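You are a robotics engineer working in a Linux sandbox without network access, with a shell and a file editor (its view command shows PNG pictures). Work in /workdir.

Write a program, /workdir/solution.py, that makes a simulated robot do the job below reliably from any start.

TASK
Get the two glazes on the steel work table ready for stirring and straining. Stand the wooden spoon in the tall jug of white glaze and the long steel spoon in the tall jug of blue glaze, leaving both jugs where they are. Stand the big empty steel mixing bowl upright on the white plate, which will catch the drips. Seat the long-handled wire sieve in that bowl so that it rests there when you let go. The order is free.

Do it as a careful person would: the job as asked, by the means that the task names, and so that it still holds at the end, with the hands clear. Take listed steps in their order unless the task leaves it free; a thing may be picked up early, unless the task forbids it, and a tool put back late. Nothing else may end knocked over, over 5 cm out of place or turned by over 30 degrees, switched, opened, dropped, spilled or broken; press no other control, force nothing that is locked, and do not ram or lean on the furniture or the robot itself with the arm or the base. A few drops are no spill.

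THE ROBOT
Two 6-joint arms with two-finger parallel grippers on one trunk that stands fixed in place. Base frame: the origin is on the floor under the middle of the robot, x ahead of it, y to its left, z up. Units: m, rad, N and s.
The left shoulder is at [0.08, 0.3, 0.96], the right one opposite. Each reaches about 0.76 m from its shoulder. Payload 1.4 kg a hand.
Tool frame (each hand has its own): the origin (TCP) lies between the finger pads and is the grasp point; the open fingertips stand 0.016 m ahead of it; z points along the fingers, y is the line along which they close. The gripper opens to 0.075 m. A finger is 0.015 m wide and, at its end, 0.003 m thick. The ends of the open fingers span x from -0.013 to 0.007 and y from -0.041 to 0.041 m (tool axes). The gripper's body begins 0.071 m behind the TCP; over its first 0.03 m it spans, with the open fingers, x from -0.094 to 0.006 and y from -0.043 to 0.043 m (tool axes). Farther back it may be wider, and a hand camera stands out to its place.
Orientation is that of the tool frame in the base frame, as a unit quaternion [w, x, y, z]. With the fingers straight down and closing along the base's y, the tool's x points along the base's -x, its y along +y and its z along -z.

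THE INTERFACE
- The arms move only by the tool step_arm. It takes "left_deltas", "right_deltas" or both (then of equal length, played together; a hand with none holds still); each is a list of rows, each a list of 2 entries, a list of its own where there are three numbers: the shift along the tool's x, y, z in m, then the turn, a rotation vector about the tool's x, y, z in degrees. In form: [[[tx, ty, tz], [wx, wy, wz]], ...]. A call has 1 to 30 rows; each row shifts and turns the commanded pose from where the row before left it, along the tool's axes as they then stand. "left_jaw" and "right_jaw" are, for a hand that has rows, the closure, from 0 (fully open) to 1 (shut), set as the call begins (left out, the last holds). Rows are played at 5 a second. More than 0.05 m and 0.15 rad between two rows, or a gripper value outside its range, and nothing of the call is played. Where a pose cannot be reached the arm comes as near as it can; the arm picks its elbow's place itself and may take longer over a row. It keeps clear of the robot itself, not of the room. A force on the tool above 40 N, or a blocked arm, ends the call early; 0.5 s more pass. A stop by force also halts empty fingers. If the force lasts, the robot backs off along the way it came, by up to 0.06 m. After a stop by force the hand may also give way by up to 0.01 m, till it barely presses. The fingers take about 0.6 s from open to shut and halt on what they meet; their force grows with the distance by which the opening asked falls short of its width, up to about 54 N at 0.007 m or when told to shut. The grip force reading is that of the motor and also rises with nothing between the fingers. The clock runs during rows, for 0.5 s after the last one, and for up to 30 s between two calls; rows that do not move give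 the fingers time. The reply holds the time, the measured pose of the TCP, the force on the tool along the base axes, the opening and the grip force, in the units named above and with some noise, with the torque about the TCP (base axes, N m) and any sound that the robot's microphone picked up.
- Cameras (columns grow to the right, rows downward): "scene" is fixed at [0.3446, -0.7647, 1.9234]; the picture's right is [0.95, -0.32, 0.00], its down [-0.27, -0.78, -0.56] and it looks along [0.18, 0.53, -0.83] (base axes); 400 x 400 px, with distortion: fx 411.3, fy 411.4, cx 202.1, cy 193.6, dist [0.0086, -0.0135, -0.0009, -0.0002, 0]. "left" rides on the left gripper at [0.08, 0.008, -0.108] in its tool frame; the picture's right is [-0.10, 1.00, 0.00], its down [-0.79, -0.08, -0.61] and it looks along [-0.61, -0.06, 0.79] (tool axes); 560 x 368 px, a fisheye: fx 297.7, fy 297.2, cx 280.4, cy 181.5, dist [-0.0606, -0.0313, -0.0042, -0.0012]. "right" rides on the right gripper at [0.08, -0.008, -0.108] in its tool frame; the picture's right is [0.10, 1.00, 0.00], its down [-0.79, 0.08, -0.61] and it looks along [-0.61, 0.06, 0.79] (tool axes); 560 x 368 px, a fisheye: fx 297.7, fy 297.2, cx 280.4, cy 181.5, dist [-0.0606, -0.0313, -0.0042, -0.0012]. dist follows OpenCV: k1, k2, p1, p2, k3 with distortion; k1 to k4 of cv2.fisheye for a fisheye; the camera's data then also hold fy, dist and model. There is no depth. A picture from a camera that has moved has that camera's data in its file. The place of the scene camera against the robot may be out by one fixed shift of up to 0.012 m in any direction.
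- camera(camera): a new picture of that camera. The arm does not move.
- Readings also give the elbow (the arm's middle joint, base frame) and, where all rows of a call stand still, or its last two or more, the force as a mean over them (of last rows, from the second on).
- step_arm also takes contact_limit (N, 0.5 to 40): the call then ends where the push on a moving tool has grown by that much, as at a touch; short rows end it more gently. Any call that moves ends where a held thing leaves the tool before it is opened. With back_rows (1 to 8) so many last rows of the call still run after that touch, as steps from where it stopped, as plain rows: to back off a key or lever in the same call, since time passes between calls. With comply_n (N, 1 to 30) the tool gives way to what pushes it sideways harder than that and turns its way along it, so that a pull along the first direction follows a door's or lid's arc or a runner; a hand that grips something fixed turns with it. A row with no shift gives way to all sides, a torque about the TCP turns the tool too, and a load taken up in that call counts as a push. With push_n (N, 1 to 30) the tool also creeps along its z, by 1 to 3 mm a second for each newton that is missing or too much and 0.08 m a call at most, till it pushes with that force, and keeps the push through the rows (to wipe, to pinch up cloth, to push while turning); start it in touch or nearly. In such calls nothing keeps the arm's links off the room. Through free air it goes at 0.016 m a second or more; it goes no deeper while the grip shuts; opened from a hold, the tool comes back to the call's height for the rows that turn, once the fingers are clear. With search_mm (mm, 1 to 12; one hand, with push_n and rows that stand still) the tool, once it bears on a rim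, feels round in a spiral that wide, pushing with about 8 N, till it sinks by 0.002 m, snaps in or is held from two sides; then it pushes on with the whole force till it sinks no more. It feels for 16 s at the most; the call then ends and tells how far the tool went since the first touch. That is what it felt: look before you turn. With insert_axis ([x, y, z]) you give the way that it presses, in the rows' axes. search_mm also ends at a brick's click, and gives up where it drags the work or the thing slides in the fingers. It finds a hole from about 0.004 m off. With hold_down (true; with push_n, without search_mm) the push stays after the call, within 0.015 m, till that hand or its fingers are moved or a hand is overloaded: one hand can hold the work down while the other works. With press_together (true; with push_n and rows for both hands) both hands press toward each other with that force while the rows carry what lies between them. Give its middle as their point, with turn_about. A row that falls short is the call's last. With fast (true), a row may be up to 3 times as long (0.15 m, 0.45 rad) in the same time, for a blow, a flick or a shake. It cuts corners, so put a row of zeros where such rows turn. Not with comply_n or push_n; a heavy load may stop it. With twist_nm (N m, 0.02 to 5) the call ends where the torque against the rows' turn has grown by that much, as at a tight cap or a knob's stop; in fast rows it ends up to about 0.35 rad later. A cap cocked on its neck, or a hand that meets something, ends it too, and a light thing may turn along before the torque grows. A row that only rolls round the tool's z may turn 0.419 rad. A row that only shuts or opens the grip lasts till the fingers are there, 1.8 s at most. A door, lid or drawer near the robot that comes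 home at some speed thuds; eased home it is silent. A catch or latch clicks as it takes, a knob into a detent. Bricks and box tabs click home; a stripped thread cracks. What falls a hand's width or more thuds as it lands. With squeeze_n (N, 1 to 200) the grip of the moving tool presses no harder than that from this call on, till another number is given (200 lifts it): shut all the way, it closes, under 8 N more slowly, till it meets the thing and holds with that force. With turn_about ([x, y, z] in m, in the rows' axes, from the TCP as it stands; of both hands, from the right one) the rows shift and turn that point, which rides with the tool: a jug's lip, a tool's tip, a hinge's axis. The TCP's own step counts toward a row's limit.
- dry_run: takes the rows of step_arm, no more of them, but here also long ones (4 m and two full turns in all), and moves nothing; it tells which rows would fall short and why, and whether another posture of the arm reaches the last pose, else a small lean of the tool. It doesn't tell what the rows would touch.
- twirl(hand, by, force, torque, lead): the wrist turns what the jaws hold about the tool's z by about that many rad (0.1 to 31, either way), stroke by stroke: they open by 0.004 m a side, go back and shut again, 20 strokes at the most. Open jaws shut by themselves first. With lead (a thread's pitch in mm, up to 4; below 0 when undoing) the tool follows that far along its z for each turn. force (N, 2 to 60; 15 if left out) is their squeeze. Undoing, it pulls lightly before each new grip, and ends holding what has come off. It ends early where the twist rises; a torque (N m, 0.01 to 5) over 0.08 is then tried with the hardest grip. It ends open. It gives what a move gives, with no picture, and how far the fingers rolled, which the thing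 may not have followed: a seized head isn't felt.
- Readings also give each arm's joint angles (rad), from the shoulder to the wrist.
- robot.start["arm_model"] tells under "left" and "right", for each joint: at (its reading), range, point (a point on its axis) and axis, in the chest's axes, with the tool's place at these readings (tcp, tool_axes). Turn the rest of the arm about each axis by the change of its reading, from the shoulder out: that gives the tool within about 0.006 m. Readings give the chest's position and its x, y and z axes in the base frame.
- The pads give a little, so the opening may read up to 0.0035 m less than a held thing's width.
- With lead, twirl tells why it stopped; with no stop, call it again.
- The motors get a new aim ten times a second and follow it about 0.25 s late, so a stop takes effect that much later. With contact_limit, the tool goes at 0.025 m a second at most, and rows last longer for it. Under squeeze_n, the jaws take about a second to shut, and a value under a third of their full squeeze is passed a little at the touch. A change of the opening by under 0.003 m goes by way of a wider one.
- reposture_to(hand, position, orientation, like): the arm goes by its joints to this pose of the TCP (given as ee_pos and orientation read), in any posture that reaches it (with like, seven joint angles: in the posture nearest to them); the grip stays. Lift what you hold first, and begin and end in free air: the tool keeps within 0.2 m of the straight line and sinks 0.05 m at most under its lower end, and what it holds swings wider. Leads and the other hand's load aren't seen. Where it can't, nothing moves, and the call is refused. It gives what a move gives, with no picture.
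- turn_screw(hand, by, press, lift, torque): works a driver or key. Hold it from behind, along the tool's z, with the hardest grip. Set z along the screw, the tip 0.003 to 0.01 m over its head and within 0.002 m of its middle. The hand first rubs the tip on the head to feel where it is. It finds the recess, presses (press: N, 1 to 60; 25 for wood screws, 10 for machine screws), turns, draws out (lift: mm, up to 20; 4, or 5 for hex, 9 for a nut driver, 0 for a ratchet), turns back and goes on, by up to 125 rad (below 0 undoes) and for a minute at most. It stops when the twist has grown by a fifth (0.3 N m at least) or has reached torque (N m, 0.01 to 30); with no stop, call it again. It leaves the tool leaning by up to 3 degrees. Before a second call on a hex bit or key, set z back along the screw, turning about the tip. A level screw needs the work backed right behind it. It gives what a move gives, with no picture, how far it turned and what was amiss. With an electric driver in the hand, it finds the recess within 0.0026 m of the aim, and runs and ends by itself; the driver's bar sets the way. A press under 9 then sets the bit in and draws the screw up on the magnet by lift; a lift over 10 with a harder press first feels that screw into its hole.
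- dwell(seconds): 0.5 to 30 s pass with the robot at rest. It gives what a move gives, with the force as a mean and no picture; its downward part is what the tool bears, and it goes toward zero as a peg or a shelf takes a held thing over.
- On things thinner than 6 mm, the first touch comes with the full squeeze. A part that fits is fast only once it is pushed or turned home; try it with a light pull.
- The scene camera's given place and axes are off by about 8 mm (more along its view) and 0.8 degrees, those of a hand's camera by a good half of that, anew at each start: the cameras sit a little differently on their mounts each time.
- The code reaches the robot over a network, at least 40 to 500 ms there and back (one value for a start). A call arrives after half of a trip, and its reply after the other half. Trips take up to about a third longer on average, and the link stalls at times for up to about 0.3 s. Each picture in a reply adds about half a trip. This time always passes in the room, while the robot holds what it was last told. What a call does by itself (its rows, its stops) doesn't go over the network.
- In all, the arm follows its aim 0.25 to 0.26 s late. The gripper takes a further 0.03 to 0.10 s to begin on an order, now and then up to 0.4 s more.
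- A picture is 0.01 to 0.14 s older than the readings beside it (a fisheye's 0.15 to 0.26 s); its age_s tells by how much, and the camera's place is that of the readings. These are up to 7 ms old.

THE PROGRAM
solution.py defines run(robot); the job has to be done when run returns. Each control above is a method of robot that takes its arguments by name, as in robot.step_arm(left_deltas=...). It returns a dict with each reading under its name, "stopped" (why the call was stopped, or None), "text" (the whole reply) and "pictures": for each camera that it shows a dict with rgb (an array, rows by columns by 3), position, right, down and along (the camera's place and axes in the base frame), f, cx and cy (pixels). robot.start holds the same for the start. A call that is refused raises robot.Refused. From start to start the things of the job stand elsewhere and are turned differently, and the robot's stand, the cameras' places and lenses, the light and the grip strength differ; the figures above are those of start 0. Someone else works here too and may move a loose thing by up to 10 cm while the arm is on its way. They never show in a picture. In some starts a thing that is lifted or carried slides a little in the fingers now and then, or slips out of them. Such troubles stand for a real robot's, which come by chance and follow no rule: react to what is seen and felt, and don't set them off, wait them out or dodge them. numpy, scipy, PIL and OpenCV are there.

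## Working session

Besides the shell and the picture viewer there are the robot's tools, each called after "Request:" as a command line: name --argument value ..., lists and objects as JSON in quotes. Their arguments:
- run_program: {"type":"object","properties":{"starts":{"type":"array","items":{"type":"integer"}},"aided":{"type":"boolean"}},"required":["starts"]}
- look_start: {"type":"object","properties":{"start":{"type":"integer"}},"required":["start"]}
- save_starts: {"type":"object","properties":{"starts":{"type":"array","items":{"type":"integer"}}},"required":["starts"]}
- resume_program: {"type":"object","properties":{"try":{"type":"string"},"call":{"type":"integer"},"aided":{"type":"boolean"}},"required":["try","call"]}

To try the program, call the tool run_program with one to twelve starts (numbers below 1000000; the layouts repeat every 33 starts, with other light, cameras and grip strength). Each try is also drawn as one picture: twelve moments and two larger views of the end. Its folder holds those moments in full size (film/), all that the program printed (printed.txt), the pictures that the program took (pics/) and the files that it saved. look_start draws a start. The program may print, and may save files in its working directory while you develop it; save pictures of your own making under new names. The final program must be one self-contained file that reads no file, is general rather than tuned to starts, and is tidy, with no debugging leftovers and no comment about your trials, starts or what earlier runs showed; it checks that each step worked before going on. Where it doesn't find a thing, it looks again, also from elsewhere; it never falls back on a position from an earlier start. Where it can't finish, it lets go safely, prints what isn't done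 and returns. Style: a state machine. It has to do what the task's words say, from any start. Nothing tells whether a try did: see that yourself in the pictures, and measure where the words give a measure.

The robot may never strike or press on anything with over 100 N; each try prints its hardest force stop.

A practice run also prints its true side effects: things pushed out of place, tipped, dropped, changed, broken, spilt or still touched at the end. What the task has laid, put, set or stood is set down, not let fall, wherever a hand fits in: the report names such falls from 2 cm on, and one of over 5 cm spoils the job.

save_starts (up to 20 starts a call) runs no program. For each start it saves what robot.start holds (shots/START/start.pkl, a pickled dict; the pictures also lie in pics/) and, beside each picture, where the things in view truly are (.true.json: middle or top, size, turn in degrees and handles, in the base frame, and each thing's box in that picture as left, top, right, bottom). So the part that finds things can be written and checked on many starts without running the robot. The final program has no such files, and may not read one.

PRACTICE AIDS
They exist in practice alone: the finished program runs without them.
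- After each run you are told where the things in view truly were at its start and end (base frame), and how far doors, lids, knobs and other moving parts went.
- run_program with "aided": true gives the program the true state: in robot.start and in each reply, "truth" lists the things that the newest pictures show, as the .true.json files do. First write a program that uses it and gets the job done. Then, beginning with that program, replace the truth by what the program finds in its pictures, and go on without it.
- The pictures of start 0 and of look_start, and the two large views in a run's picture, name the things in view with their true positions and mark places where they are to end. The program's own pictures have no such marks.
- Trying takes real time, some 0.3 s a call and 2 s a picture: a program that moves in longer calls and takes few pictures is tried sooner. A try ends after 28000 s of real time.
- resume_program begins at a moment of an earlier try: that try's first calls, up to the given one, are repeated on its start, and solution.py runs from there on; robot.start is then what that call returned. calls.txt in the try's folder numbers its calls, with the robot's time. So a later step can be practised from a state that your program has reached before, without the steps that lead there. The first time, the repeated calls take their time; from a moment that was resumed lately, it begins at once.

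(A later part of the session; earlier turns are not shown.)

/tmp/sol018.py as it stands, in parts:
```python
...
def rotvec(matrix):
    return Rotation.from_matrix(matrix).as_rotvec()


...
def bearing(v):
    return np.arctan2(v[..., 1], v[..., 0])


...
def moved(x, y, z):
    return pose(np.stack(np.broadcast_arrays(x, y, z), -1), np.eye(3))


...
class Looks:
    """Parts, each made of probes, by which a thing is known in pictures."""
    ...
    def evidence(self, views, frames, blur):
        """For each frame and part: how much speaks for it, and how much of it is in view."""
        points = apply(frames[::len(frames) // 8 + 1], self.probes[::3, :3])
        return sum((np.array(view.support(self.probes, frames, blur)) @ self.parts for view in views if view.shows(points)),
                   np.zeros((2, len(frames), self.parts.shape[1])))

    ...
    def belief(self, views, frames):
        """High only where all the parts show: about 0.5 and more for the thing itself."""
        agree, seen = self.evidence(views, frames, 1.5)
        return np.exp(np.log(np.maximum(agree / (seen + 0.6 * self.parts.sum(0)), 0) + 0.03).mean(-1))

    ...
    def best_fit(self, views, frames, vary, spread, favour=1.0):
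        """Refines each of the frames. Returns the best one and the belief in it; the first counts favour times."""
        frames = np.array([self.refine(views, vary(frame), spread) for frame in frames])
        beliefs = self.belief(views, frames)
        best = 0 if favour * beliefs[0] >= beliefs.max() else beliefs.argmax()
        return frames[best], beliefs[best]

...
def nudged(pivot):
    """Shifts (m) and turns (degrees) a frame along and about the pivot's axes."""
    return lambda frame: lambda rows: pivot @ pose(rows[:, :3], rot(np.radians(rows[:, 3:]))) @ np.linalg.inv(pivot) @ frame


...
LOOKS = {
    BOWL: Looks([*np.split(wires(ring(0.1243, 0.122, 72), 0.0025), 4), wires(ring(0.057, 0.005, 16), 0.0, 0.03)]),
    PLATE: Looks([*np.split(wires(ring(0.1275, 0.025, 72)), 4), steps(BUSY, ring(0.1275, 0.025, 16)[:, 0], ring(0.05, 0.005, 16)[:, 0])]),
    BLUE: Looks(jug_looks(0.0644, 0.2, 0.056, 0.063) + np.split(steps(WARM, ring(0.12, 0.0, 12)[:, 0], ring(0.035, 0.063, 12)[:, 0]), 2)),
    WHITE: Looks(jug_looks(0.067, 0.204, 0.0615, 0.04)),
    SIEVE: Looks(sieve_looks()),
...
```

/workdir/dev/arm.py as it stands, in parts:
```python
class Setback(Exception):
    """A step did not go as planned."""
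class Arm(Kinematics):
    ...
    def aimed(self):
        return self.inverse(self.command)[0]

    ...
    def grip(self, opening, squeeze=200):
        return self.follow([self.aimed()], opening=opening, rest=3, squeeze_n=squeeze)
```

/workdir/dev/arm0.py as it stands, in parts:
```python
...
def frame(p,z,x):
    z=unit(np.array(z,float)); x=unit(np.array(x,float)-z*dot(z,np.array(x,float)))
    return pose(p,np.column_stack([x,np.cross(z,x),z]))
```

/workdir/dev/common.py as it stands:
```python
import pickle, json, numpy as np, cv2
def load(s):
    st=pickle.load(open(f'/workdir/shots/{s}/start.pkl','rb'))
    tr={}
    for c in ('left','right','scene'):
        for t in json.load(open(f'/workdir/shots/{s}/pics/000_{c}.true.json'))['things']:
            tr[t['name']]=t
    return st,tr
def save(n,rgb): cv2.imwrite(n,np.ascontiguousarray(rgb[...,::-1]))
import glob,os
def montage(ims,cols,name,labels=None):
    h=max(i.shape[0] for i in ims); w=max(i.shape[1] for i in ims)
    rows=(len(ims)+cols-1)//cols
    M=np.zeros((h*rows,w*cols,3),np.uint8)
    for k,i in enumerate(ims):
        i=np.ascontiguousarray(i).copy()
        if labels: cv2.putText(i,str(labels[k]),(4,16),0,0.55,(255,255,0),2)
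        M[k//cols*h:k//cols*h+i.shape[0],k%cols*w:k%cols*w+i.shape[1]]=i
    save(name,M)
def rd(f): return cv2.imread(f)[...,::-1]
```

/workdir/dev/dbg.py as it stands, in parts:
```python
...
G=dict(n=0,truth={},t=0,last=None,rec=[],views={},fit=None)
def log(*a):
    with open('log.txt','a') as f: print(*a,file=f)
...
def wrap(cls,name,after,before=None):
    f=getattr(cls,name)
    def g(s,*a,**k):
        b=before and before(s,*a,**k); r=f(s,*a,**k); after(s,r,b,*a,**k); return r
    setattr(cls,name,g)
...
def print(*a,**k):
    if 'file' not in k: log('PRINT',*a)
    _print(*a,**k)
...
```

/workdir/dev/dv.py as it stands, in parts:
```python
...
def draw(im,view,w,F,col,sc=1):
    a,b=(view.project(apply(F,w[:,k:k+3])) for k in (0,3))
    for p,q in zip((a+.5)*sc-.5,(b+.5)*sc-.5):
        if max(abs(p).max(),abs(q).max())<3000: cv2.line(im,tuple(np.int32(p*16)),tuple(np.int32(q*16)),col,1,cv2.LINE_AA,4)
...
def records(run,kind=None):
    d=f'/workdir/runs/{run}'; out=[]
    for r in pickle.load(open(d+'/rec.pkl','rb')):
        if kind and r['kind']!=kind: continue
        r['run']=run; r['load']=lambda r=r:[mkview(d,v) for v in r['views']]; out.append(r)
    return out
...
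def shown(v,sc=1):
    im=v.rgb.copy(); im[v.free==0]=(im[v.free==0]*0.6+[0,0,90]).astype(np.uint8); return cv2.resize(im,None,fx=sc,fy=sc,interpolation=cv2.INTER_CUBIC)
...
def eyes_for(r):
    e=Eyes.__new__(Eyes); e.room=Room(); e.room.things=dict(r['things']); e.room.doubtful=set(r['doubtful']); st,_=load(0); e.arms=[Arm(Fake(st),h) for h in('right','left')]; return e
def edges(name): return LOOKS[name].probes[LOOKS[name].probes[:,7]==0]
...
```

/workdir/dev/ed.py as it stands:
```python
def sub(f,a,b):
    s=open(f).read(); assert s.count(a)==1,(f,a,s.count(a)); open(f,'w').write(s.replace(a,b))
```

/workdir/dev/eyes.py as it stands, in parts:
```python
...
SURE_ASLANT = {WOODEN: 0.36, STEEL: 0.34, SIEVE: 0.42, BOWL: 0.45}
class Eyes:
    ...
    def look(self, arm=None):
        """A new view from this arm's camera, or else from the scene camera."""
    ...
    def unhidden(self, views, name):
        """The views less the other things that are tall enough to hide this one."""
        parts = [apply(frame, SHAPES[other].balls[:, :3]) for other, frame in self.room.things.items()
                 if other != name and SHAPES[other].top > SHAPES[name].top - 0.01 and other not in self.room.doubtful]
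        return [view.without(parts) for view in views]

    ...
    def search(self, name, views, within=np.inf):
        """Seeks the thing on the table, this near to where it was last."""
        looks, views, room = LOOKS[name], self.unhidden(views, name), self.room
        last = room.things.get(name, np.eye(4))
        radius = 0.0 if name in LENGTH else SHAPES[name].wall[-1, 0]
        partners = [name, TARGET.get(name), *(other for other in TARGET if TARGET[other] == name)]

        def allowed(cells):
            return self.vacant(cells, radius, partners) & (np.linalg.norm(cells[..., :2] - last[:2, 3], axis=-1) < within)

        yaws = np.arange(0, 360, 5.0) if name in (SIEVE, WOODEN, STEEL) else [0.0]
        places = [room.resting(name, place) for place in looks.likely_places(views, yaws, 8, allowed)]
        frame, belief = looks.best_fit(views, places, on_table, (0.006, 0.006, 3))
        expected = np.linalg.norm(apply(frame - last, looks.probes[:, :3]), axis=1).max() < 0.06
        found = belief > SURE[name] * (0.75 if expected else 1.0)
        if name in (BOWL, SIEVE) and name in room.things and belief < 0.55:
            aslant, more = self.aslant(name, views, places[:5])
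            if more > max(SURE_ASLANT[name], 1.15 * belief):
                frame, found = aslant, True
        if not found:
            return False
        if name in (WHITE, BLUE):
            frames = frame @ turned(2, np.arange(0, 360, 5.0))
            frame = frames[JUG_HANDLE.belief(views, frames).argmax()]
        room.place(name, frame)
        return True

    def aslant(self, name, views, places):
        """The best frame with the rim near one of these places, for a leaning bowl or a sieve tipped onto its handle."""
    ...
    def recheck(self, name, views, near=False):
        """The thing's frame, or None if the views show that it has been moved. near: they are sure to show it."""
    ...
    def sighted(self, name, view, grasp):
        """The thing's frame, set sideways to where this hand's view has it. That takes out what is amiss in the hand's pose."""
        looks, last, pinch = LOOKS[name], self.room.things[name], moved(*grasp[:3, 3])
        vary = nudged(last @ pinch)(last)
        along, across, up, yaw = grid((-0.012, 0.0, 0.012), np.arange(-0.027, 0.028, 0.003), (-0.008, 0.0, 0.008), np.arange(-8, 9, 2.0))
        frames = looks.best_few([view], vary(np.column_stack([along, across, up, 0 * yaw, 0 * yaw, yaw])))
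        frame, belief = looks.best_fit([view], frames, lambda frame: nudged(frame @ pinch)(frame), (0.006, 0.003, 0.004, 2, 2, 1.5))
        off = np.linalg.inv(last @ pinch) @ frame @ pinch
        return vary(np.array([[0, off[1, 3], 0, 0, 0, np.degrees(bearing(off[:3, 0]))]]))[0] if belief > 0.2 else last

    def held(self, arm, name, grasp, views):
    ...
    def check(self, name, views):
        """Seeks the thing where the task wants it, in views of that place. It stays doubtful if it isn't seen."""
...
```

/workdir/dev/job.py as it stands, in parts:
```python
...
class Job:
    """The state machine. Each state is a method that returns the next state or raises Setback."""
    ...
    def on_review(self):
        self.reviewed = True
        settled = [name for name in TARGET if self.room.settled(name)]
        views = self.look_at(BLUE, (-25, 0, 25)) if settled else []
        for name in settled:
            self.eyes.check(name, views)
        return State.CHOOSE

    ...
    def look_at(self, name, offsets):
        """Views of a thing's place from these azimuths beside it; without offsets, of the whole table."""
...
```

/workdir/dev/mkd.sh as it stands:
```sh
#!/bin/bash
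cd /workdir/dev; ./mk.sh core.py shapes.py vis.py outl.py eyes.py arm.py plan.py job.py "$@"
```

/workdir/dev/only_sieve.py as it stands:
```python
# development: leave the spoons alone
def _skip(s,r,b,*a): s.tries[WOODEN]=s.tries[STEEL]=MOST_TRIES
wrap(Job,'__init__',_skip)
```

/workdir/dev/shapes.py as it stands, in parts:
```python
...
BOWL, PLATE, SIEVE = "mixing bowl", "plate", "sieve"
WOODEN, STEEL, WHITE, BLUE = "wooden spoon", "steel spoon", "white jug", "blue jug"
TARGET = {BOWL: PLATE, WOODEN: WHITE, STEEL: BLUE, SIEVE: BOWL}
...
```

View /tmp/m.png

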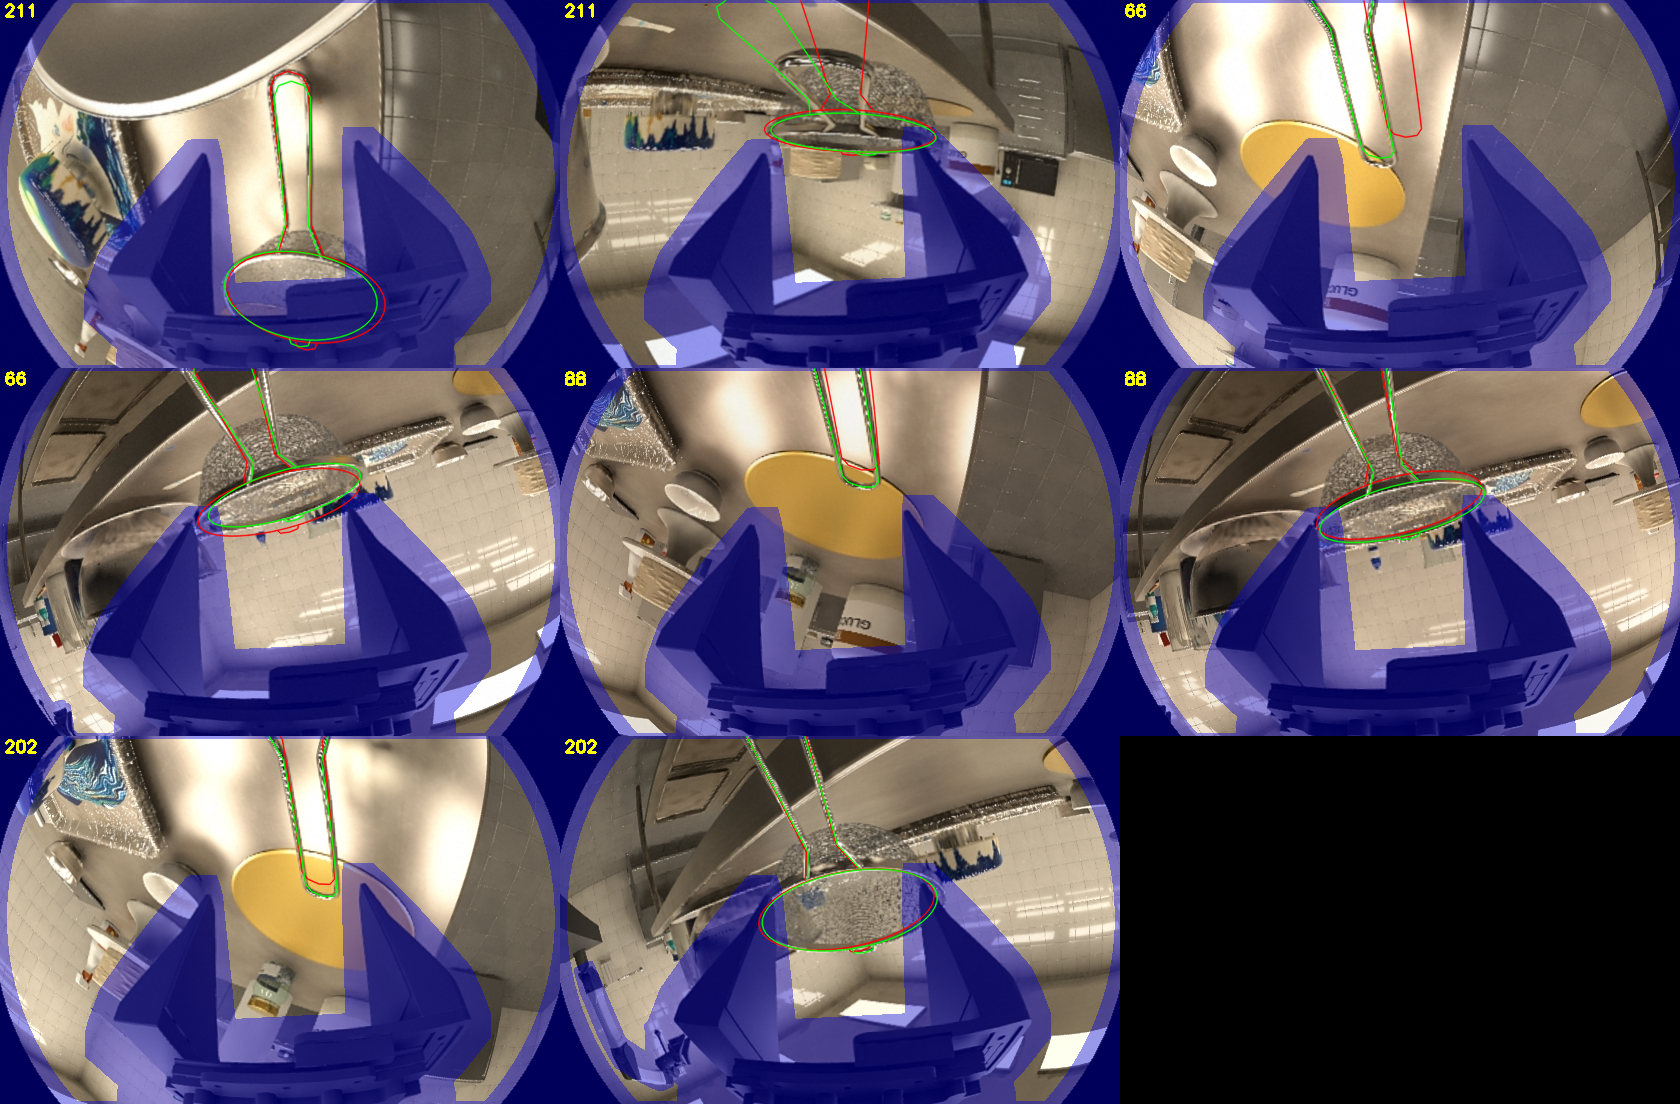

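```bash
cd /workdir/dev; export OMP_NUM_THREADS=1; cat > t9.py <<'E'
from dv import *
import sys
bf=Looks.best_fit; last={}
def spy(s,*a,**k): last['r']=bf(s,*a,**k); return last['r']
Looks.best_fit=spy
for run in sys.argv[1:]:
    recs=records(run)
    R=[(k,r) for k,r in enumerate(recs) if r['kind']=='recheck' and r['args'][0]==SIEVE]
    for k,r in R[1::2]:
        e=eyes_for(r); vs=r['load'](); F0=e.recheck(SIEVE,vs,True)
        if F0 is None: continue
        e.room.things[SIEVE]=F0; g=moved(0.165,0,0.062); t0=time.time(); F=e.sighted(SIEVE,vs[0],g); F=last['r'][0]
        d=np.linalg.inv(F0@g)@F@g
        a,s=LOOKS[SIEVE].evidence([vs[0]],np.array([F0,F]),1.5)
        print(run,r['n'],(d[:3,3]*1000).round(),np.degrees(rotvec(d[:3,:3])).round(),'%.2f'%last['r'][1],(a/(s+1e-3))[:,2],s[1].round(),flush=True)
E
python3 t9.py $(cd ../runs; ls -d 026_* 018_* 017_*); python3 - <<'E'
from dv import *
R=[r for r in records('026_start88','search') if r['args'][0]==BOWL]
for r in R[-4:]:
    e=eyes_for(r); vs=r['load'](); last=r['things'][BOWL]
    vs2=e.unhidden(vs,BOWL); F,b=LOOKS[BOWL].best_fit(vs2,[last],on_table,(0.006,0.006,3))
    e.search(BOWL,vs,*r['args'][1:]); print(r['n'],len(vs),last[:3,3],F[:3,3],b,e.room.things[BOWL][:3,3],r['truth'][BOWL]['centre'], LOOKS[BOWL].belief(vs2,e.room.things[BOWL][None]))
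E
```

```text
017_start126 281 [-15.  -3.  13.] [-1.  1.  1.] 0.44 [0.09 0.67] [14. 17. 32.]
017_start131 221 [-6.  0.  8.] [-1. -1.  0.] 0.39 [0.38 0.59] [17. 21. 27.]
017_start67 322 [-10.  -0.   0.] [-1. -0.  0.] 0.38 [0.57 0.56] [11. 15. 29.]
017_start70 210 [15.  1.  2.] [-1.  0.  2.] 0.07 [0.64 0.85] [ 0.  0. 19.]
017_start70 239 [-13.   0.  -0.] [-0.  0. -0.] 0.37 [0.48 0.49] [12. 18. 26.]
017_start71 210 [ 1. -1.  8.] [-1.  1.  2.] 0.37 [0.36 0.56] [13. 16. 28.]
017_start79 205 [-14.   2.  -8.] [ 0. -1. -2.] 0.25 [0.78 0.72] [ 6.  2. 28.]
017_start79 252 [-12.  -3.  11.] [1. 2. 1.] 0.37 [0.04 0.4 ] [24. 24. 17.]
017_start82 300 [-14.   3.  -9.] [ 0. -0. -2.] 0.28 [0.9 0.8] [ 5.  2. 28.]
017_start82 328 [10. -2.  7.] [1. 1. 0.] 0.43 [0.58 0.57] [19. 15. 26.]
017_start89 278 [ 6.  2. 10.] [ 0. -1.  4.] 0.08 [0.55 0.88] [ 0.  0. 22.]
017_start89 308 [-12.  -1.   9.] [-1. -0.  0.] 0.42 [0.52 0.61] [11. 15. 29.]
017_start92 215 [11.  0.  1.] [-0. -1.  0.] 0.08 [0.77 0.81] [ 0.  0. 23.]
017_start92 244 [-2.  0. -0.] [ 1.  1. -0.] 0.39 [0.58 0.59] [12. 17. 26.]
017_start97 320 [-7. -1. -9.] [-1. -0.  2.] 0.26 [0.88 0.77] [ 3.  3. 28.]
017_start97 349 [-14.   0.   1.] [-1.  0.  2.] 0.37 [0.46 0.47] [13. 17. 28.]
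018_start126 236 [-14.  -1.  12.] [-1.  2.  2.] 0.43 [0.16 0.6 ] [14. 17. 32.]
018_start133 209 [-9. -0. -0.] [0. 1. 0.] 0.39 [0.59 0.56] [11. 10. 29.]
018_start137 384 [ -2. -22.   8.] [-0.  1. -2.] 0.36 [0.08 0.51] [15. 17. 30.]
018_start141 205 [-18.   0.  -5.] [ 0. -1.  1.] 0.42 [0.37 0.63] [23. 23. 29.]
018_start145 202 [-15.   1.   1.] [-0.  1. -2.] 0.25 [0.76 0.72] [ 4.  3. 28.]
018_start156 239 [-13.   1.   2.] [-1.  1.  2.] 0.37 [0.47 0.53] [15. 18. 29.]
018_start161 172 [ 4. -0. -2.] [0. 1. 0.] 0.08 [0.76 0.85] [ 0.  0. 23.]
018_start161 201 [-14.   0.  -1.] [0. 0. 0.] 0.39 [0.54 0.61] [11. 16. 27.]
018_start66 250 [ 14. -18.   8.] [ 1. -0. -2.] 0.08 [0.33 0.84] [ 0.  0. 24.]
018_start66 279 [-12. -19.   8.] [-0. -1. -3.] 0.36 [0.13 0.53] [14. 18. 26.]
018_start79 185 [-11.   0.   0.] [-1.  0. -0.] 0.23 [0.81 0.89] [ 6.  2. 28.]
018_start79 212 [-14.  -2.  14.] [ 1.  2. -0.] 0.38 [0.21 0.66] [13.  9. 32.]
018_start82 293 [-7.  2. -8.] [-0. -1. -1.] 0.27 [0.93 0.89] [ 6.  2. 28.]
018_start82 324 [10. -2.  7.] [ 0.  1. -1.] 0.41 [0.53 0.51] [19. 16. 24.]
018_start97 251 [15. -3.  3.] [-0. -0.  2.] 0.07 [0.54 0.71] [ 0.  0. 20.]
018_start97 278 [-2. -1. -0.] [ 0. -0.  2.] 0.38 [0.54 0.59] [12. 17. 26.]
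026_start137 92 [-2. -0.  7.] [-0.  1.  2.] 0.39 [0.36 0.53] [18. 13. 29.]
026_start141 94 [-16.   0.  -6.] [-0. -0.  0.] 0.39 [0.42 0.56] [24. 24. 28.]
026_start202 95 [11.  1.  1.] [ 0. -1.  2.] 0.08 [0.71 0.92] [ 0.  0. 24.]
026_start202 126 [-2.  0. -2.] [-1.  1.  1.] 0.38 [0.48 0.59] [13. 10. 25.]
026_start211 97 [-9.  2. -8.] [ 1.  0. -2.] 0.31 [0.83 0.72] [ 7.  4. 28.]
026_start211 128 [-13.  24.   1.] [ 0. -1. 10.] 0.22 [-0.05  0.16] [23. 12. 30.]
026_start66 96 [ 16. -18.   9.] [ 0.  0. -2.] 0.08 [0.34 0.85] [ 0.  0. 25.]
026_start66 125 [-15.  -1.  -2.] [ 2. -3.  2.] 0.38 [0.29 0.43] [17. 23. 27.]
026_start88 98 [12. -1.  6.] [0. 1. 1.] 0.07 [0.62 0.86] [ 0.  0. 20.]
026_start88 130 [-2. -1.  7.] [-0. -1.  0.] 0.36 [0.43 0.5 ] [13. 18. 26.]
165 8 [0.5  0.23 0.91] [0.5  0.23 0.91] 0.798744531089781 [0.5  0.23 0.91] [0.505, 0.225, 0.967] [0.8]
183 10 [0.5  0.23 0.91] [0.5  0.22 0.91] 0.41115456274412054 [0.5  0.19 0.91] [0.505, 0.225, 0.967] [0.48]
183 10 [0.5  0.19 0.91] [0.5  0.19 0.91] 0.4832381145130565 [0.5  0.19 0.91] [0.505, 0.225, 0.967] [0.48]
197 8 [0.5  0.19 0.91] [0.5  0.2  0.91] 0.42055847623412884 [0.5  0.23 0.91] [0.505, 0.225, 0.967] [0.77]
```

```bash
cd /workdir/dev; export OMP_NUM_THREADS=1; python3 - <<'E'
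from dv import *
R=[r for r in records('026_start88','search') if r['args'][0]==BOWL]
r=R[-3]; e=eyes_for(r); vs=e.unhidden(r['load'](),BOWL); last=r['things'][BOWL]; other=R[-2]['things'][BOWL]
ims=[];lab=[]
for v in vs:
    a,s=LOOKS[BOWL].evidence([v],np.array([last,other]),1.5)
    print(v.camera,(a/(s+1e-3)).round(2).tolist(),s[0].round())
    im=shown(v); draw(im,v,edges(BOWL),last,(255,0,0)); draw(im,v,edges(BOWL),other,(0,255,0)); ims.append(cv2.resize(im,(560,368))); lab.append(v.camera)
montage(ims,3,'/tmp/m.png',lab)
E
grep -E "calibrated|aligned|ERR" ../runs/026_start88/log.txt | head -14
```

```text
right [[0.0, 0.0, 0.0, 0.0, 0.0], [0.0, 0.0, 0.0, 0.0, 0.0]] [0. 0. 0. 0. 0.]
right [[-0.32, 0.0, 0.0, 0.32, 0.27], [1.12, 0.0, 0.49, 0.88, 0.83]] [0. 0. 0. 4. 0.]
right [[0.22, 0.06, 0.53, 0.15, 0.12], [0.9, 0.23, 0.65, 0.55, 0.45]] [17. 18. 18. 13. 16.]
right [[-0.01, -0.07, 0.14, 0.08, 0.29], [0.27, -0.02, 0.69, 0.43, 0.34]] [18. 17. 18. 17.  7.]
right [[0.01, 0.01, 0.57, 0.11, -0.06], [0.78, 0.26, 0.5, 0.0, 0.12]] [12. 18. 18.  0. 16.]
right [[0.0, 0.0, 0.52, 0.26, 0.32], [0.96, 0.0, 0.77, 0.9, 0.58]] [ 0.  0.  9. 17.  9.]
right [[0.0, 0.0, 0.0, 0.0, 0.0], [0.0, 0.0, 0.0, 0.0, 0.0]] [0. 0. 0. 0. 0.]
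scene [[1.22, 1.04, 0.86, 0.93, 0.36], [0.49, 0.71, 0.62, -0.08, 0.15]] [16. 14. 17.  7. 15.]
right [[0.97, 0.75, 0.67, 0.0, 0.26], [1.12, 0.7, 0.42, 0.0, 0.35]] [10. 11. 14.  0.  9.]
left [[1.05, 0.57, 0.64, 0.88, 0.45], [0.38, 0.71, 0.43, 1.13, 0.05]] [ 6. 10.  4. 16.  7.]
  calibrated right [ 1.1  3.7 -0.2 -1.2]
  calibrated left [-0.4 -1.8  1.6  2.4]
  search mixing bowl True 0.53 at [ 0.645 -0.394  0.9  ] yaw 0 tilt 0 ERR [-5.  6.  1.] true yaw 90 tilt 0 age 0 3.0s
  search blue jug True 0.40 at [ 0.511 -0.02   0.9  ] yaw 21 tilt 0 ERR [ 2. -9.  0.] true yaw 16 tilt 0 age 0 3.4s
  search plate True 0.77 at [0.504 0.213 0.9  ] yaw 0 tilt 0 ERR [-11.   3.   0.] true yaw 90 tilt 0 age 5 3.6s
  search sieve True 0.60 at [0.465 0.462 0.9  ] yaw 87 tilt 0 ERR [-9.  1.  1.] h [-11.   1.   0.] true yaw 86 tilt 0 age 0 3.4s
  search white jug True 0.24 at [ 0.489 -0.175  0.9  ] yaw -75 tilt 0 ERR [ 2. -6. -0.] true yaw -75 tilt 0 age 0 3.1s
  search wooden spoon True 0.71 at [ 0.466 -0.377  0.9  ] yaw 90 tilt 0 ERR [6. 3. 0.] h [5. 3. 0.] true yaw 90 tilt 0 age 0 3.8s
  search steel spoon True 0.88 at [ 0.523 -0.399  0.9  ] yaw 88 tilt 0 ERR [ 3.  1. -1.] h [2. 1. 0.] true yaw 90 tilt 0 age 0 3.6s
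  aligned scene [6. 3. 1.] [ 0.4 -0.7 -0.5]
  recheck mixing bowl 0.77 seen 88 at [ 0.648 -0.395  0.9  ] yaw -0 tilt 0 ERR [-2.  5.  1.] true yaw 90 tilt 0 age 0
  recheck mixing bowl 0.63 seen 102 at [ 0.647 -0.393  0.9  ] yaw 1 tilt 0 ERR [-3.  7.  1.] true yaw 90 tilt 0 age 0
  held mixing bowl 0.44 shift [9. 4. 5.] turn [-5.  4.  8.] open 0.0074 at [0.467 0.181 0.992] yaw 33 tilt 7 ERR [ 14. -12.  -2.] true yaw 122 tilt 8 age 0 0.3s
  recheck plate 0.63 seen 75 at [0.505 0.211 0.9  ] yaw 0 tilt 0 ERR [-10.   1.   0.] true yaw 90 tilt 0 age 0
```

View /tmp/m.png

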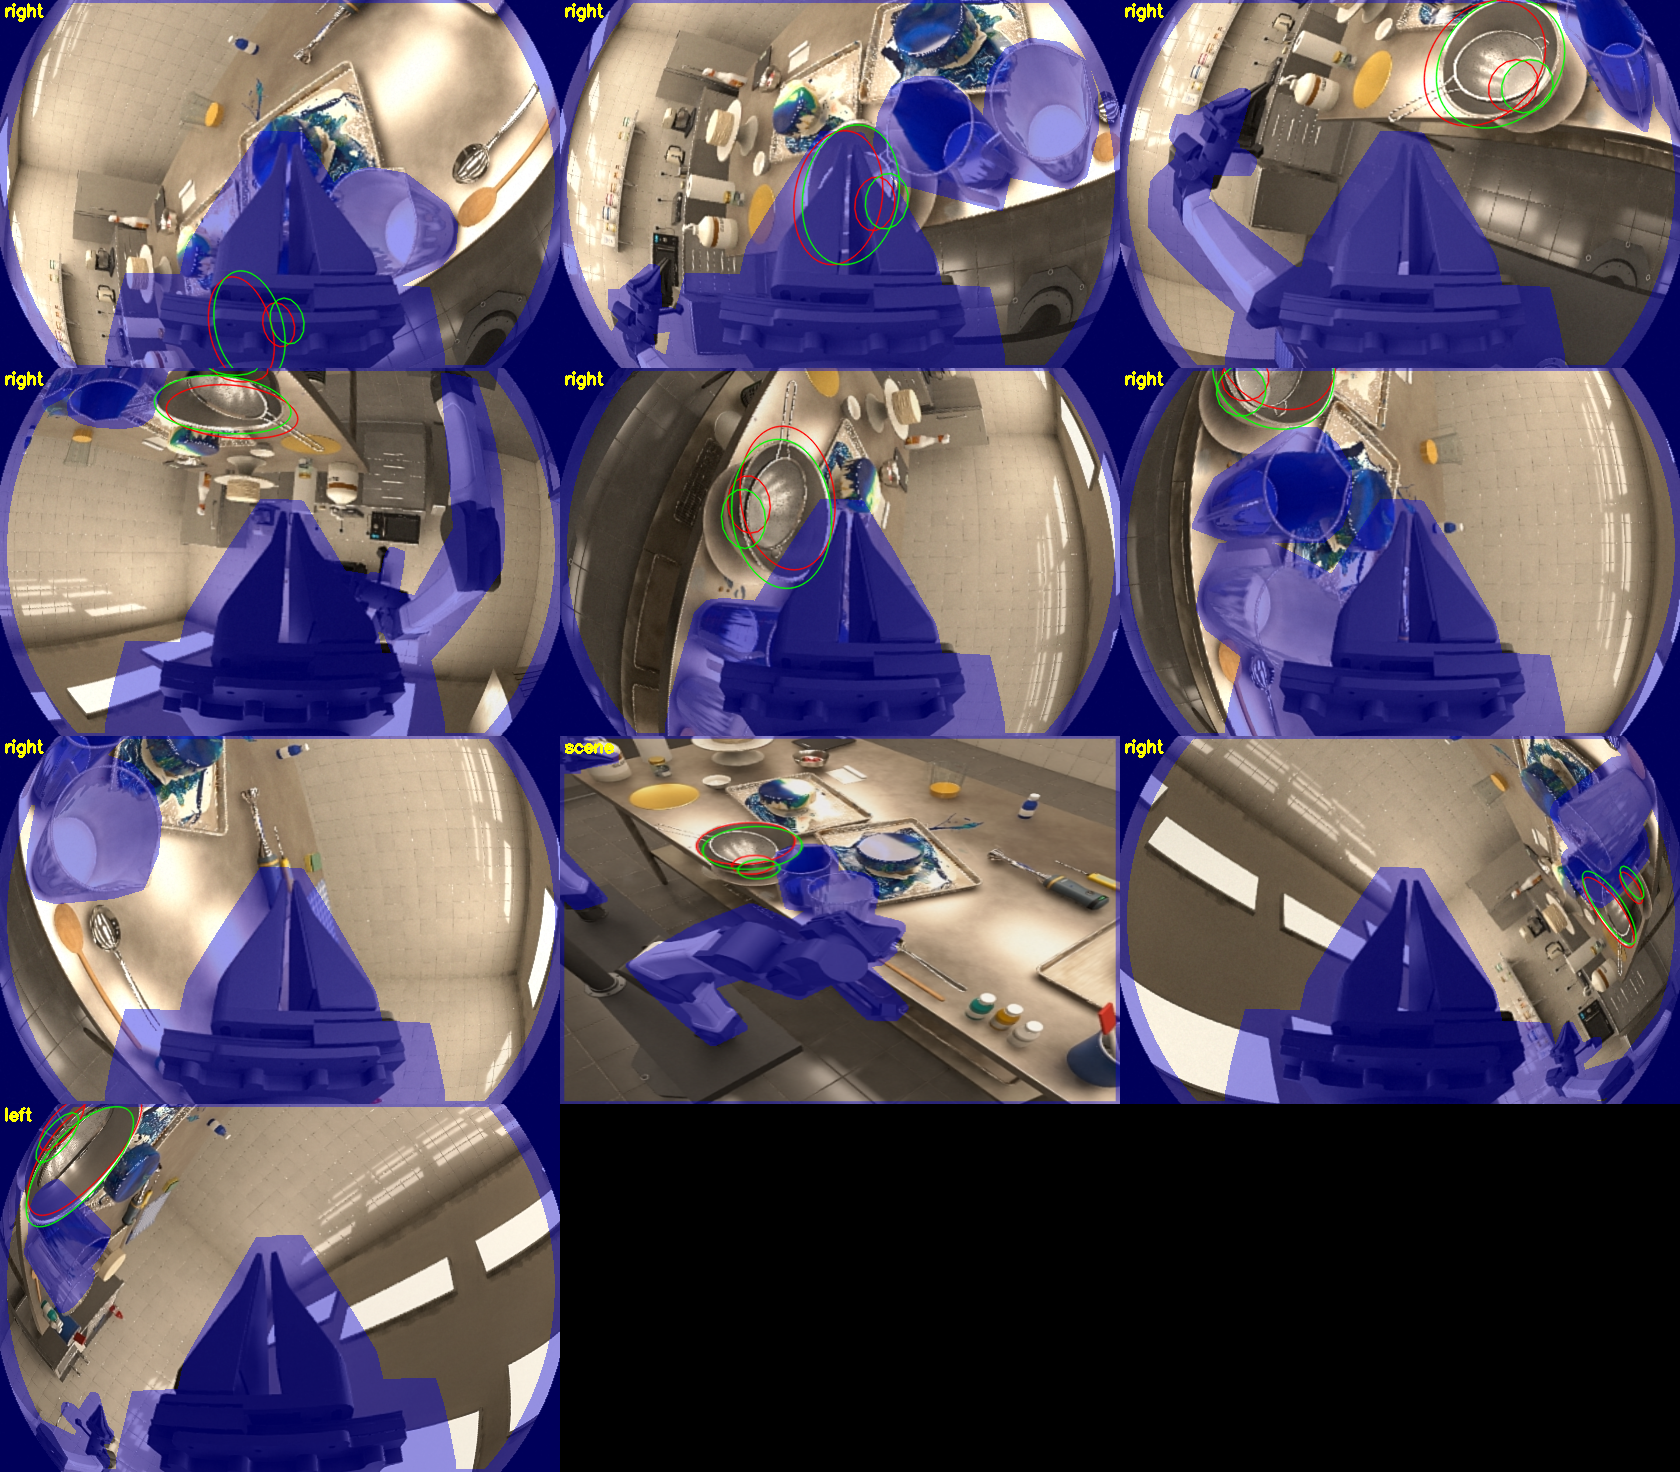

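View /workdir/runs/026_start141/film.png

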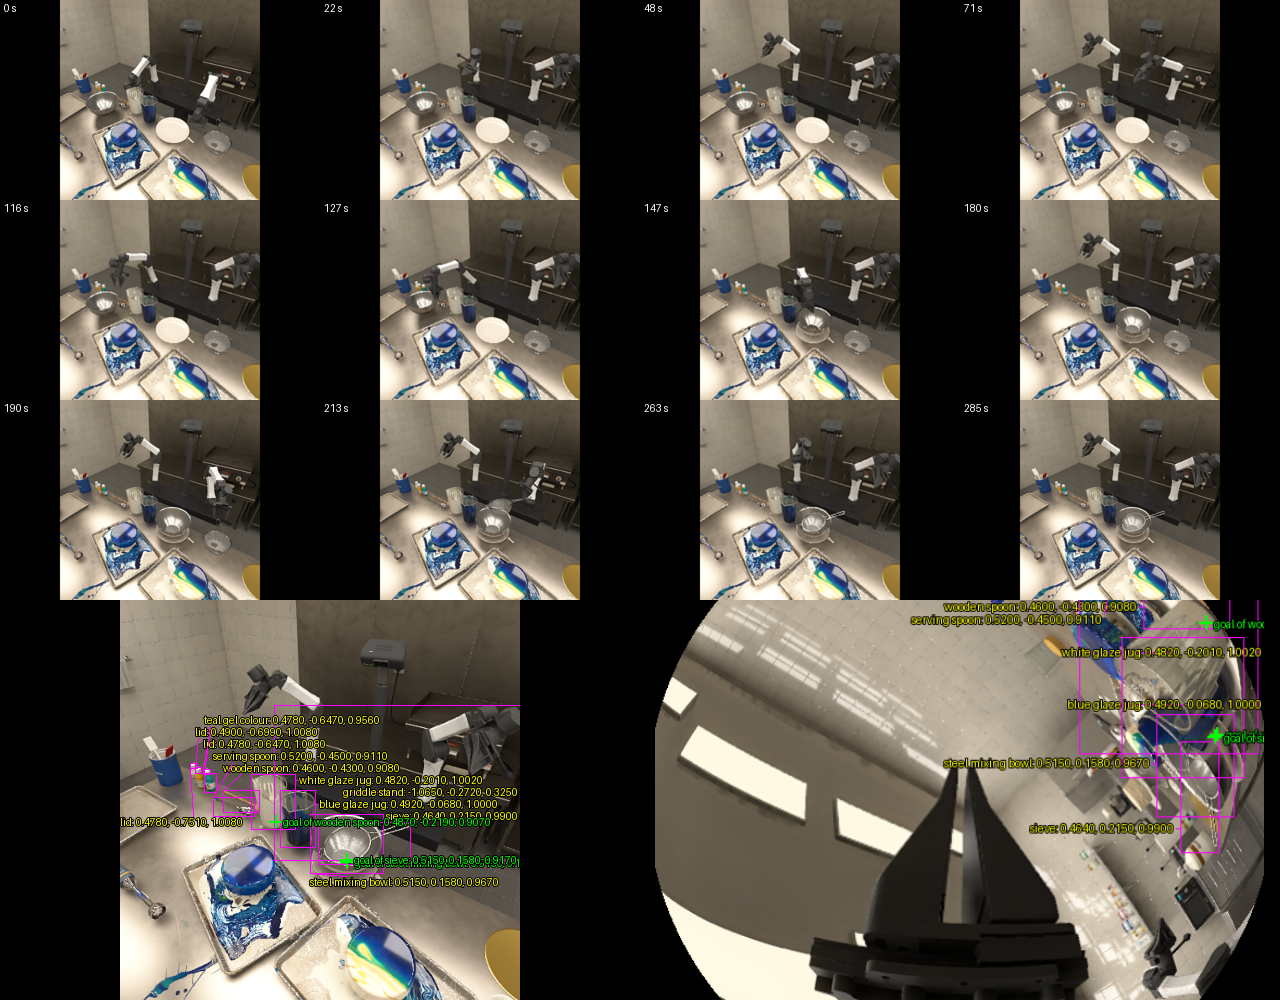

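```bash
cd /workdir; ls; ls runs | awk -F_ '{print $1}' | uniq -c | tr '\n' ' '; grep -l "ear" runs/00*/solution.py | head; python3 - <<'E'
import json
d=json.load(open('/workdir/shots/0/pics/000_scene.true.json')); d=d.get('things',d) if isinstance(d,dict) else d
for a in d:
    if a['name'] in('sieve','steel mixing bowl','plate','white plate'): print(a)
E
```

```text
dev
pics
runs
shots
solution.py
start0
      1 003       1 004       1 005       2 006       1 007       6 008       3 009       3 010       6 011       8 012       3 013       4 014       1 015       4 016      12 017      12 018       1 019       1 020       1 021       1 023       1 024       1 025       6 026 runs/008_start0/solution.py
runs/008_start1/solution.py
runs/008_start11/solution.py
runs/008_start27/solution.py
runs/008_start32/solution.py
runs/008_start7/solution.py
runs/009_start11/solution.py
runs/009_start4/solution.py
runs/009_start7/solution.py
{'name': 'steel mixing bowl', 'centre': [0.65, -0.45, 0.962], 'size': [0.26, 0.256, 0.125], 'yaw': 90.0, 'tilt': 0, 'foot_top_z': [0.9, 1.025], 'box': [231, 222, 341, 324]}
{'name': 'plate', 'top': [0.515, 0.16, 0.905], 'size': [0.129, 0.129], 'yaw': 90.0}
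{'name': 'sieve', 'centre': [0.479, 0.481, 0.946], 'size': [0.347, 0.17, 0.093], 'yaw': 95.0, 'tilt': 0, 'foot_top_z': [0.9, 0.993], 'handles': [[0.469, 0.589, 0.961]], 'box': [111, 39, 161, 97]}
{'name': 'white plate', 'centre': [0.515, 0.16, 0.913], 'size': [0.256, 0.256, 0.026], 'yaw': 90.0, 'tilt': 0, 'foot_top_z': [0.9, 0.926], 'box': [126, 104, 203, 162]}
```

```bash
cd /workdir/dev; python3 - <<'E'
from ed import sub
sub('eyes.py','''        frame, belief = looks.best_fit([view], frames, lambda frame: nudged(frame @ pinch)(frame), (0.006, 0.003, 0.004, 2, 2, 1.5))
        off = np.linalg.inv(last @ pinch) @ frame @ pinch
        return vary(np.array([[0, off[1, 3], 0, 0, 0, np.degrees(bearing(off[:3, 0]))]]))[0] if belief > 0.2 else last
''','''        frame = looks.best_fit([view], frames, lambda frame: nudged(frame @ pinch)(frame), (0.006, 0.003, 0.004, 2, 2, 1.5))[0]
        agree, seen = looks.evidence([view], frame[None], 1.5)[:, 0, -1]
        off = np.linalg.inv(last @ pinch) @ frame @ pinch
        return vary(np.array([[0, off[1, 3], 0, 0, 0, np.degrees(bearing(off[:3, 0]))]]))[0] if agree > 0.3 * seen + 1 else last
''')
sub('eyes.py','''            if more > max(SURE_ASLANT[name], 1.15 * belief):''','''            if more > max(SURE_ASLANT[name], 1.15 * belief) and (aslant[2, 2] < 0.98 or not found):''')
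sub('job.py','''        settled = [name for name in TARGET if self.room.settled(name)]
        views = self.look_at(BLUE, (-25, 0, 25)) if settled else []
        for name in settled:
            self.eyes.check(name, views)
''','''        for pair in ((WOODEN, STEEL), (BOWL, SIEVE)):
            settled = [name for name in pair if self.room.settled(name)]
            views = self.look_at(TARGET[settled[0]], (-15, 15)) if settled else []
            for name in settled:
                self.eyes.check(name, views)
''')
E
export OMP_NUM_THREADS=1; python3 - <<'E'
from dv import *
bf=Looks.best_fit; L=[]
def spy(s,*a,**k): r=bf(s,*a,**k); L.append(r); return r
Looks.best_fit=spy
for run in ['026_start211','026_start66','026_start202','018_start66','018_start141','017_start126','017_start79']:
  for r in [r for r in records(run,'search') if r['args'][0]==SIEVE and SIEVE in r['things']][:3]:
    L.clear(); e=eyes_for(r); vs=r['load'](); ok=e.search(SIEVE,vs,*r['args'][1:]); t=r['truth'][SIEVE]
    print(run,r['n'],ok,[('%.2f'%b,F[:3,3].round(3),np.degrees(np.arccos(F[2,2])).round()) for F,b in L],'->',np.degrees(np.arccos(e.room.things[SIEVE][2,2])).round(),t['centre'],t['tilt'],flush=True)
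E
```

```text
026_start211 120 True [('0.52', array([0.49, 0.59, 0.9 ]), np.float64(nan)), ('0.61', array([0.5 , 0.6 , 0.91]), np.float64(8.0))] -> nan [0.465, 0.531, 0.946] 3
026_start211 151 False [('0.30', array([0.43, 0.56, 0.9 ]), np.float64(0.0)), ('0.32', array([0.43, 0.58, 0.92]), np.float64(31.0))] -> 8.0 [0.427, 0.517, 0.913] 64
026_start211 177 False [('0.30', array([0.43, 0.56, 0.9 ]), np.float64(0.0)), ('0.34', array([0.43, 0.57, 0.91]), np.float64(20.0))] -> 8.0 [0.427, 0.517, 0.913] 64
026_start66 117 True [('0.42', array([0.49, 0.44, 0.9 ]), np.float64(0.0)), ('0.55', array([0.5 , 0.44, 0.92]), np.float64(6.0))] -> 0.0 [0.454, 0.466, 0.946] 0
026_start202 118 True [('0.34', array([0.5 , 0.46, 0.9 ]), np.float64(0.0)), ('0.65', array([0.52, 0.45, 0.93]), np.float64(27.0))] -> 27.0 [0.474, 0.5, 0.931] 27
018_start66 272 True [('0.44', array([0.49, 0.44, 0.9 ]), np.float64(0.0)), ('0.56', array([0.5 , 0.44, 0.92]), np.float64(6.0))] -> 0.0 [0.455, 0.467, 0.946] 0
018_start66 301 False [('0.21', array([0.56, 0.57, 0.9 ]), np.float64(0.0)), ('0.13', array([0.6 , 0.32, 0.92]), np.float64(18.0))] -> 0.0 [0.259, 0.536, 0.039] 15
018_start66 327 False [('0.26', array([0.8 , 0.44, 0.9 ]), np.float64(0.0)), ('0.23', array([0.69, 0.57, 0.91]), np.float64(12.0))] -> 0.0 [0.259, 0.536, 0.039] 15
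018_start141 228 False [('0.22', array([0.5 , 0.37, 0.9 ]), np.float64(0.0)), ('0.21', array([0.54, 0.38, 0.92]), np.float64(22.0))] -> 0.0 [0.292, 0.586, 0.039] 15
018_start141 254 False [('0.28', array([0.79, 0.43, 0.9 ]), np.float64(0.0)), ('0.27', array([0.69, 0.56, 0.91]), np.float64(14.0))] -> 0.0 [0.292, 0.586, 0.039] 15
018_start141 299 False [('0.23', array([0.7 , 0.67, 0.9 ]), np.float64(0.0)), ('0.36', array([0.68, 0.55, 0.92]), np.float64(20.0))] -> 0.0 [0.292, 0.586, 0.039] 15
017_start126 302 False [('0.23', array([0.66, 0.52, 0.9 ]), np.float64(0.0)), ('0.16', array([0.58, 0.28, 0.9 ]), np.float64(12.0))] -> 0.0 [0.332, 0.734, 0.029] 174
017_start126 328 False [('0.28', array([0.74, 0.39, 0.9 ]), np.float64(0.0)), ('0.18', array([0.64, 0.62, 0.9 ]), np.float64(12.0))] -> 0.0 [0.332, 0.734, 0.029] 174
017_start126 373 False [('0.28', array([0.81, 0.4 , 0.9 ]), np.float64(0.0)), ('0.31', array([0.64, 0.5 , 0.92]), np.float64(21.0))] -> 0.0 [0.332, 0.734, 0.029] 174
017_start79 228 True [('0.46', array([0.5 , 0.57, 0.9 ]), np.float64(nan)), ('0.58', array([0.5 , 0.58, 0.92]), np.float64(6.0))] -> nan [0.454, 0.542, 0.946] 3
017_start79 248 True [('0.48', array([0.5 , 0.57, 0.9 ]), np.float64(nan)), ('0.59', array([0.5 , 0.58, 0.92]), np.float64(5.0))] -> nan [0.454, 0.542, 0.946] 3
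017_start79 301 False [('0.21', array([0.47, 0.64, 0.9 ]), np.float64(0.0)), ('0.31', array([0.55, 0.44, 0.92]), np.float64(29.0))] -> nan [0.49, 0.778, 0.029] 174<stdin>:8: RuntimeWarning: invalid value encountered in arccos
```

```bash
cd /workdir/runs; for r in 01[3-8]_* 026_*; do [ -f $r/log.txt ] && awk -v r=$r '/^[A-Z]+ /&&!/^PRINT/{st=$1" "$2} /^CARRY/{n++} /left the tool|held thing left|slipped out/&&!/^PRINT.*held thing left/{e=e" ["st"]"} END{print r,n,e}' $r/log.txt; done | awk 'NF>2{print} {n+=$2} END{print n, NR}'
```

```text
013_start2 7  [CARRY wooden]
014_start38 5  [CARRY steel]
016_start98 6  [CARRY wooden]
017_start126 5  [CARRY steel] [CARRY sieve]
017_start66 6  [ALIGN mixing] [CARRY wooden] [CARRY wooden] [CARRY steel]
017_start67 5  [CARRY steel]
017_start79 4  [CARRY steel]
017_start82 5  [CARRY mixing] [ALIGN steel]
017_start88 7  [CARRY steel] [CARRY steel]
017_start89 5  [CARRY steel]
017_start97 5  [CARRY steel]
018_start137 7  [TURN steel]
018_start141 4  [CARRY sieve]
018_start82 7  [CARRY mixing] [CARRY wooden] [CARRY steel]
018_start88 4  [CARRY wooden]
185 41
```

```bash
cd /workdir/dev; cat > drop.py <<'E'
# development: let the sieve go on purpose, to practise the recovery
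_carry=Job.carry; D=dict(done=0,stage=None,count=0,rng=None)
def _oc(s):
    if D['rng'] is None: D['rng']=np.random.default_rng(int(abs(s.arm.home[:3,3]).sum()*1e5))
    D['count']=0; D['stage']=D['rng'].choice([1,2,2,3,3]) if s.name==SIEVE and D['done']<3 else None
wrap(Job,'on_carry',lambda *a:None,_oc)
def carry(s,postures,step):
    D['count']+=1
    if D['count']!=D['stage']: return _carry(s,postures,step)
    D['done']+=1; D['stage']=None; f=D['rng'].uniform(0.2,1.0)
    P=np.array([s.arm.aimed(),*postures]); k=f*(len(P)-1); i=int(k); P=[*P[1:i+1],P[i]+(k-i)*(P[min(i+1,len(P)-1)]-P[i])]
    _carry(s,P,step); s.eyes.look(); t=G['truth'][SIEVE]; log('  DROP stage',D['count'],'%.2f'%f,t['centre'],t['yaw'],t['tilt'])
    s.arm.grip(0.032); s.arm.grip(0.032); s.eyes.look(); t=G['truth'][SIEVE]; log('  DROPPED',t['centre'],t['yaw'],t['tilt'],'age',G['n']-t['n'])
    s.arm.grip(0.0); raise Setback('dropped on purpose')
Job.carry=carry
E
./mkd.sh dbg.py only_sieve.py drop.py
```

```text
(no output)
```

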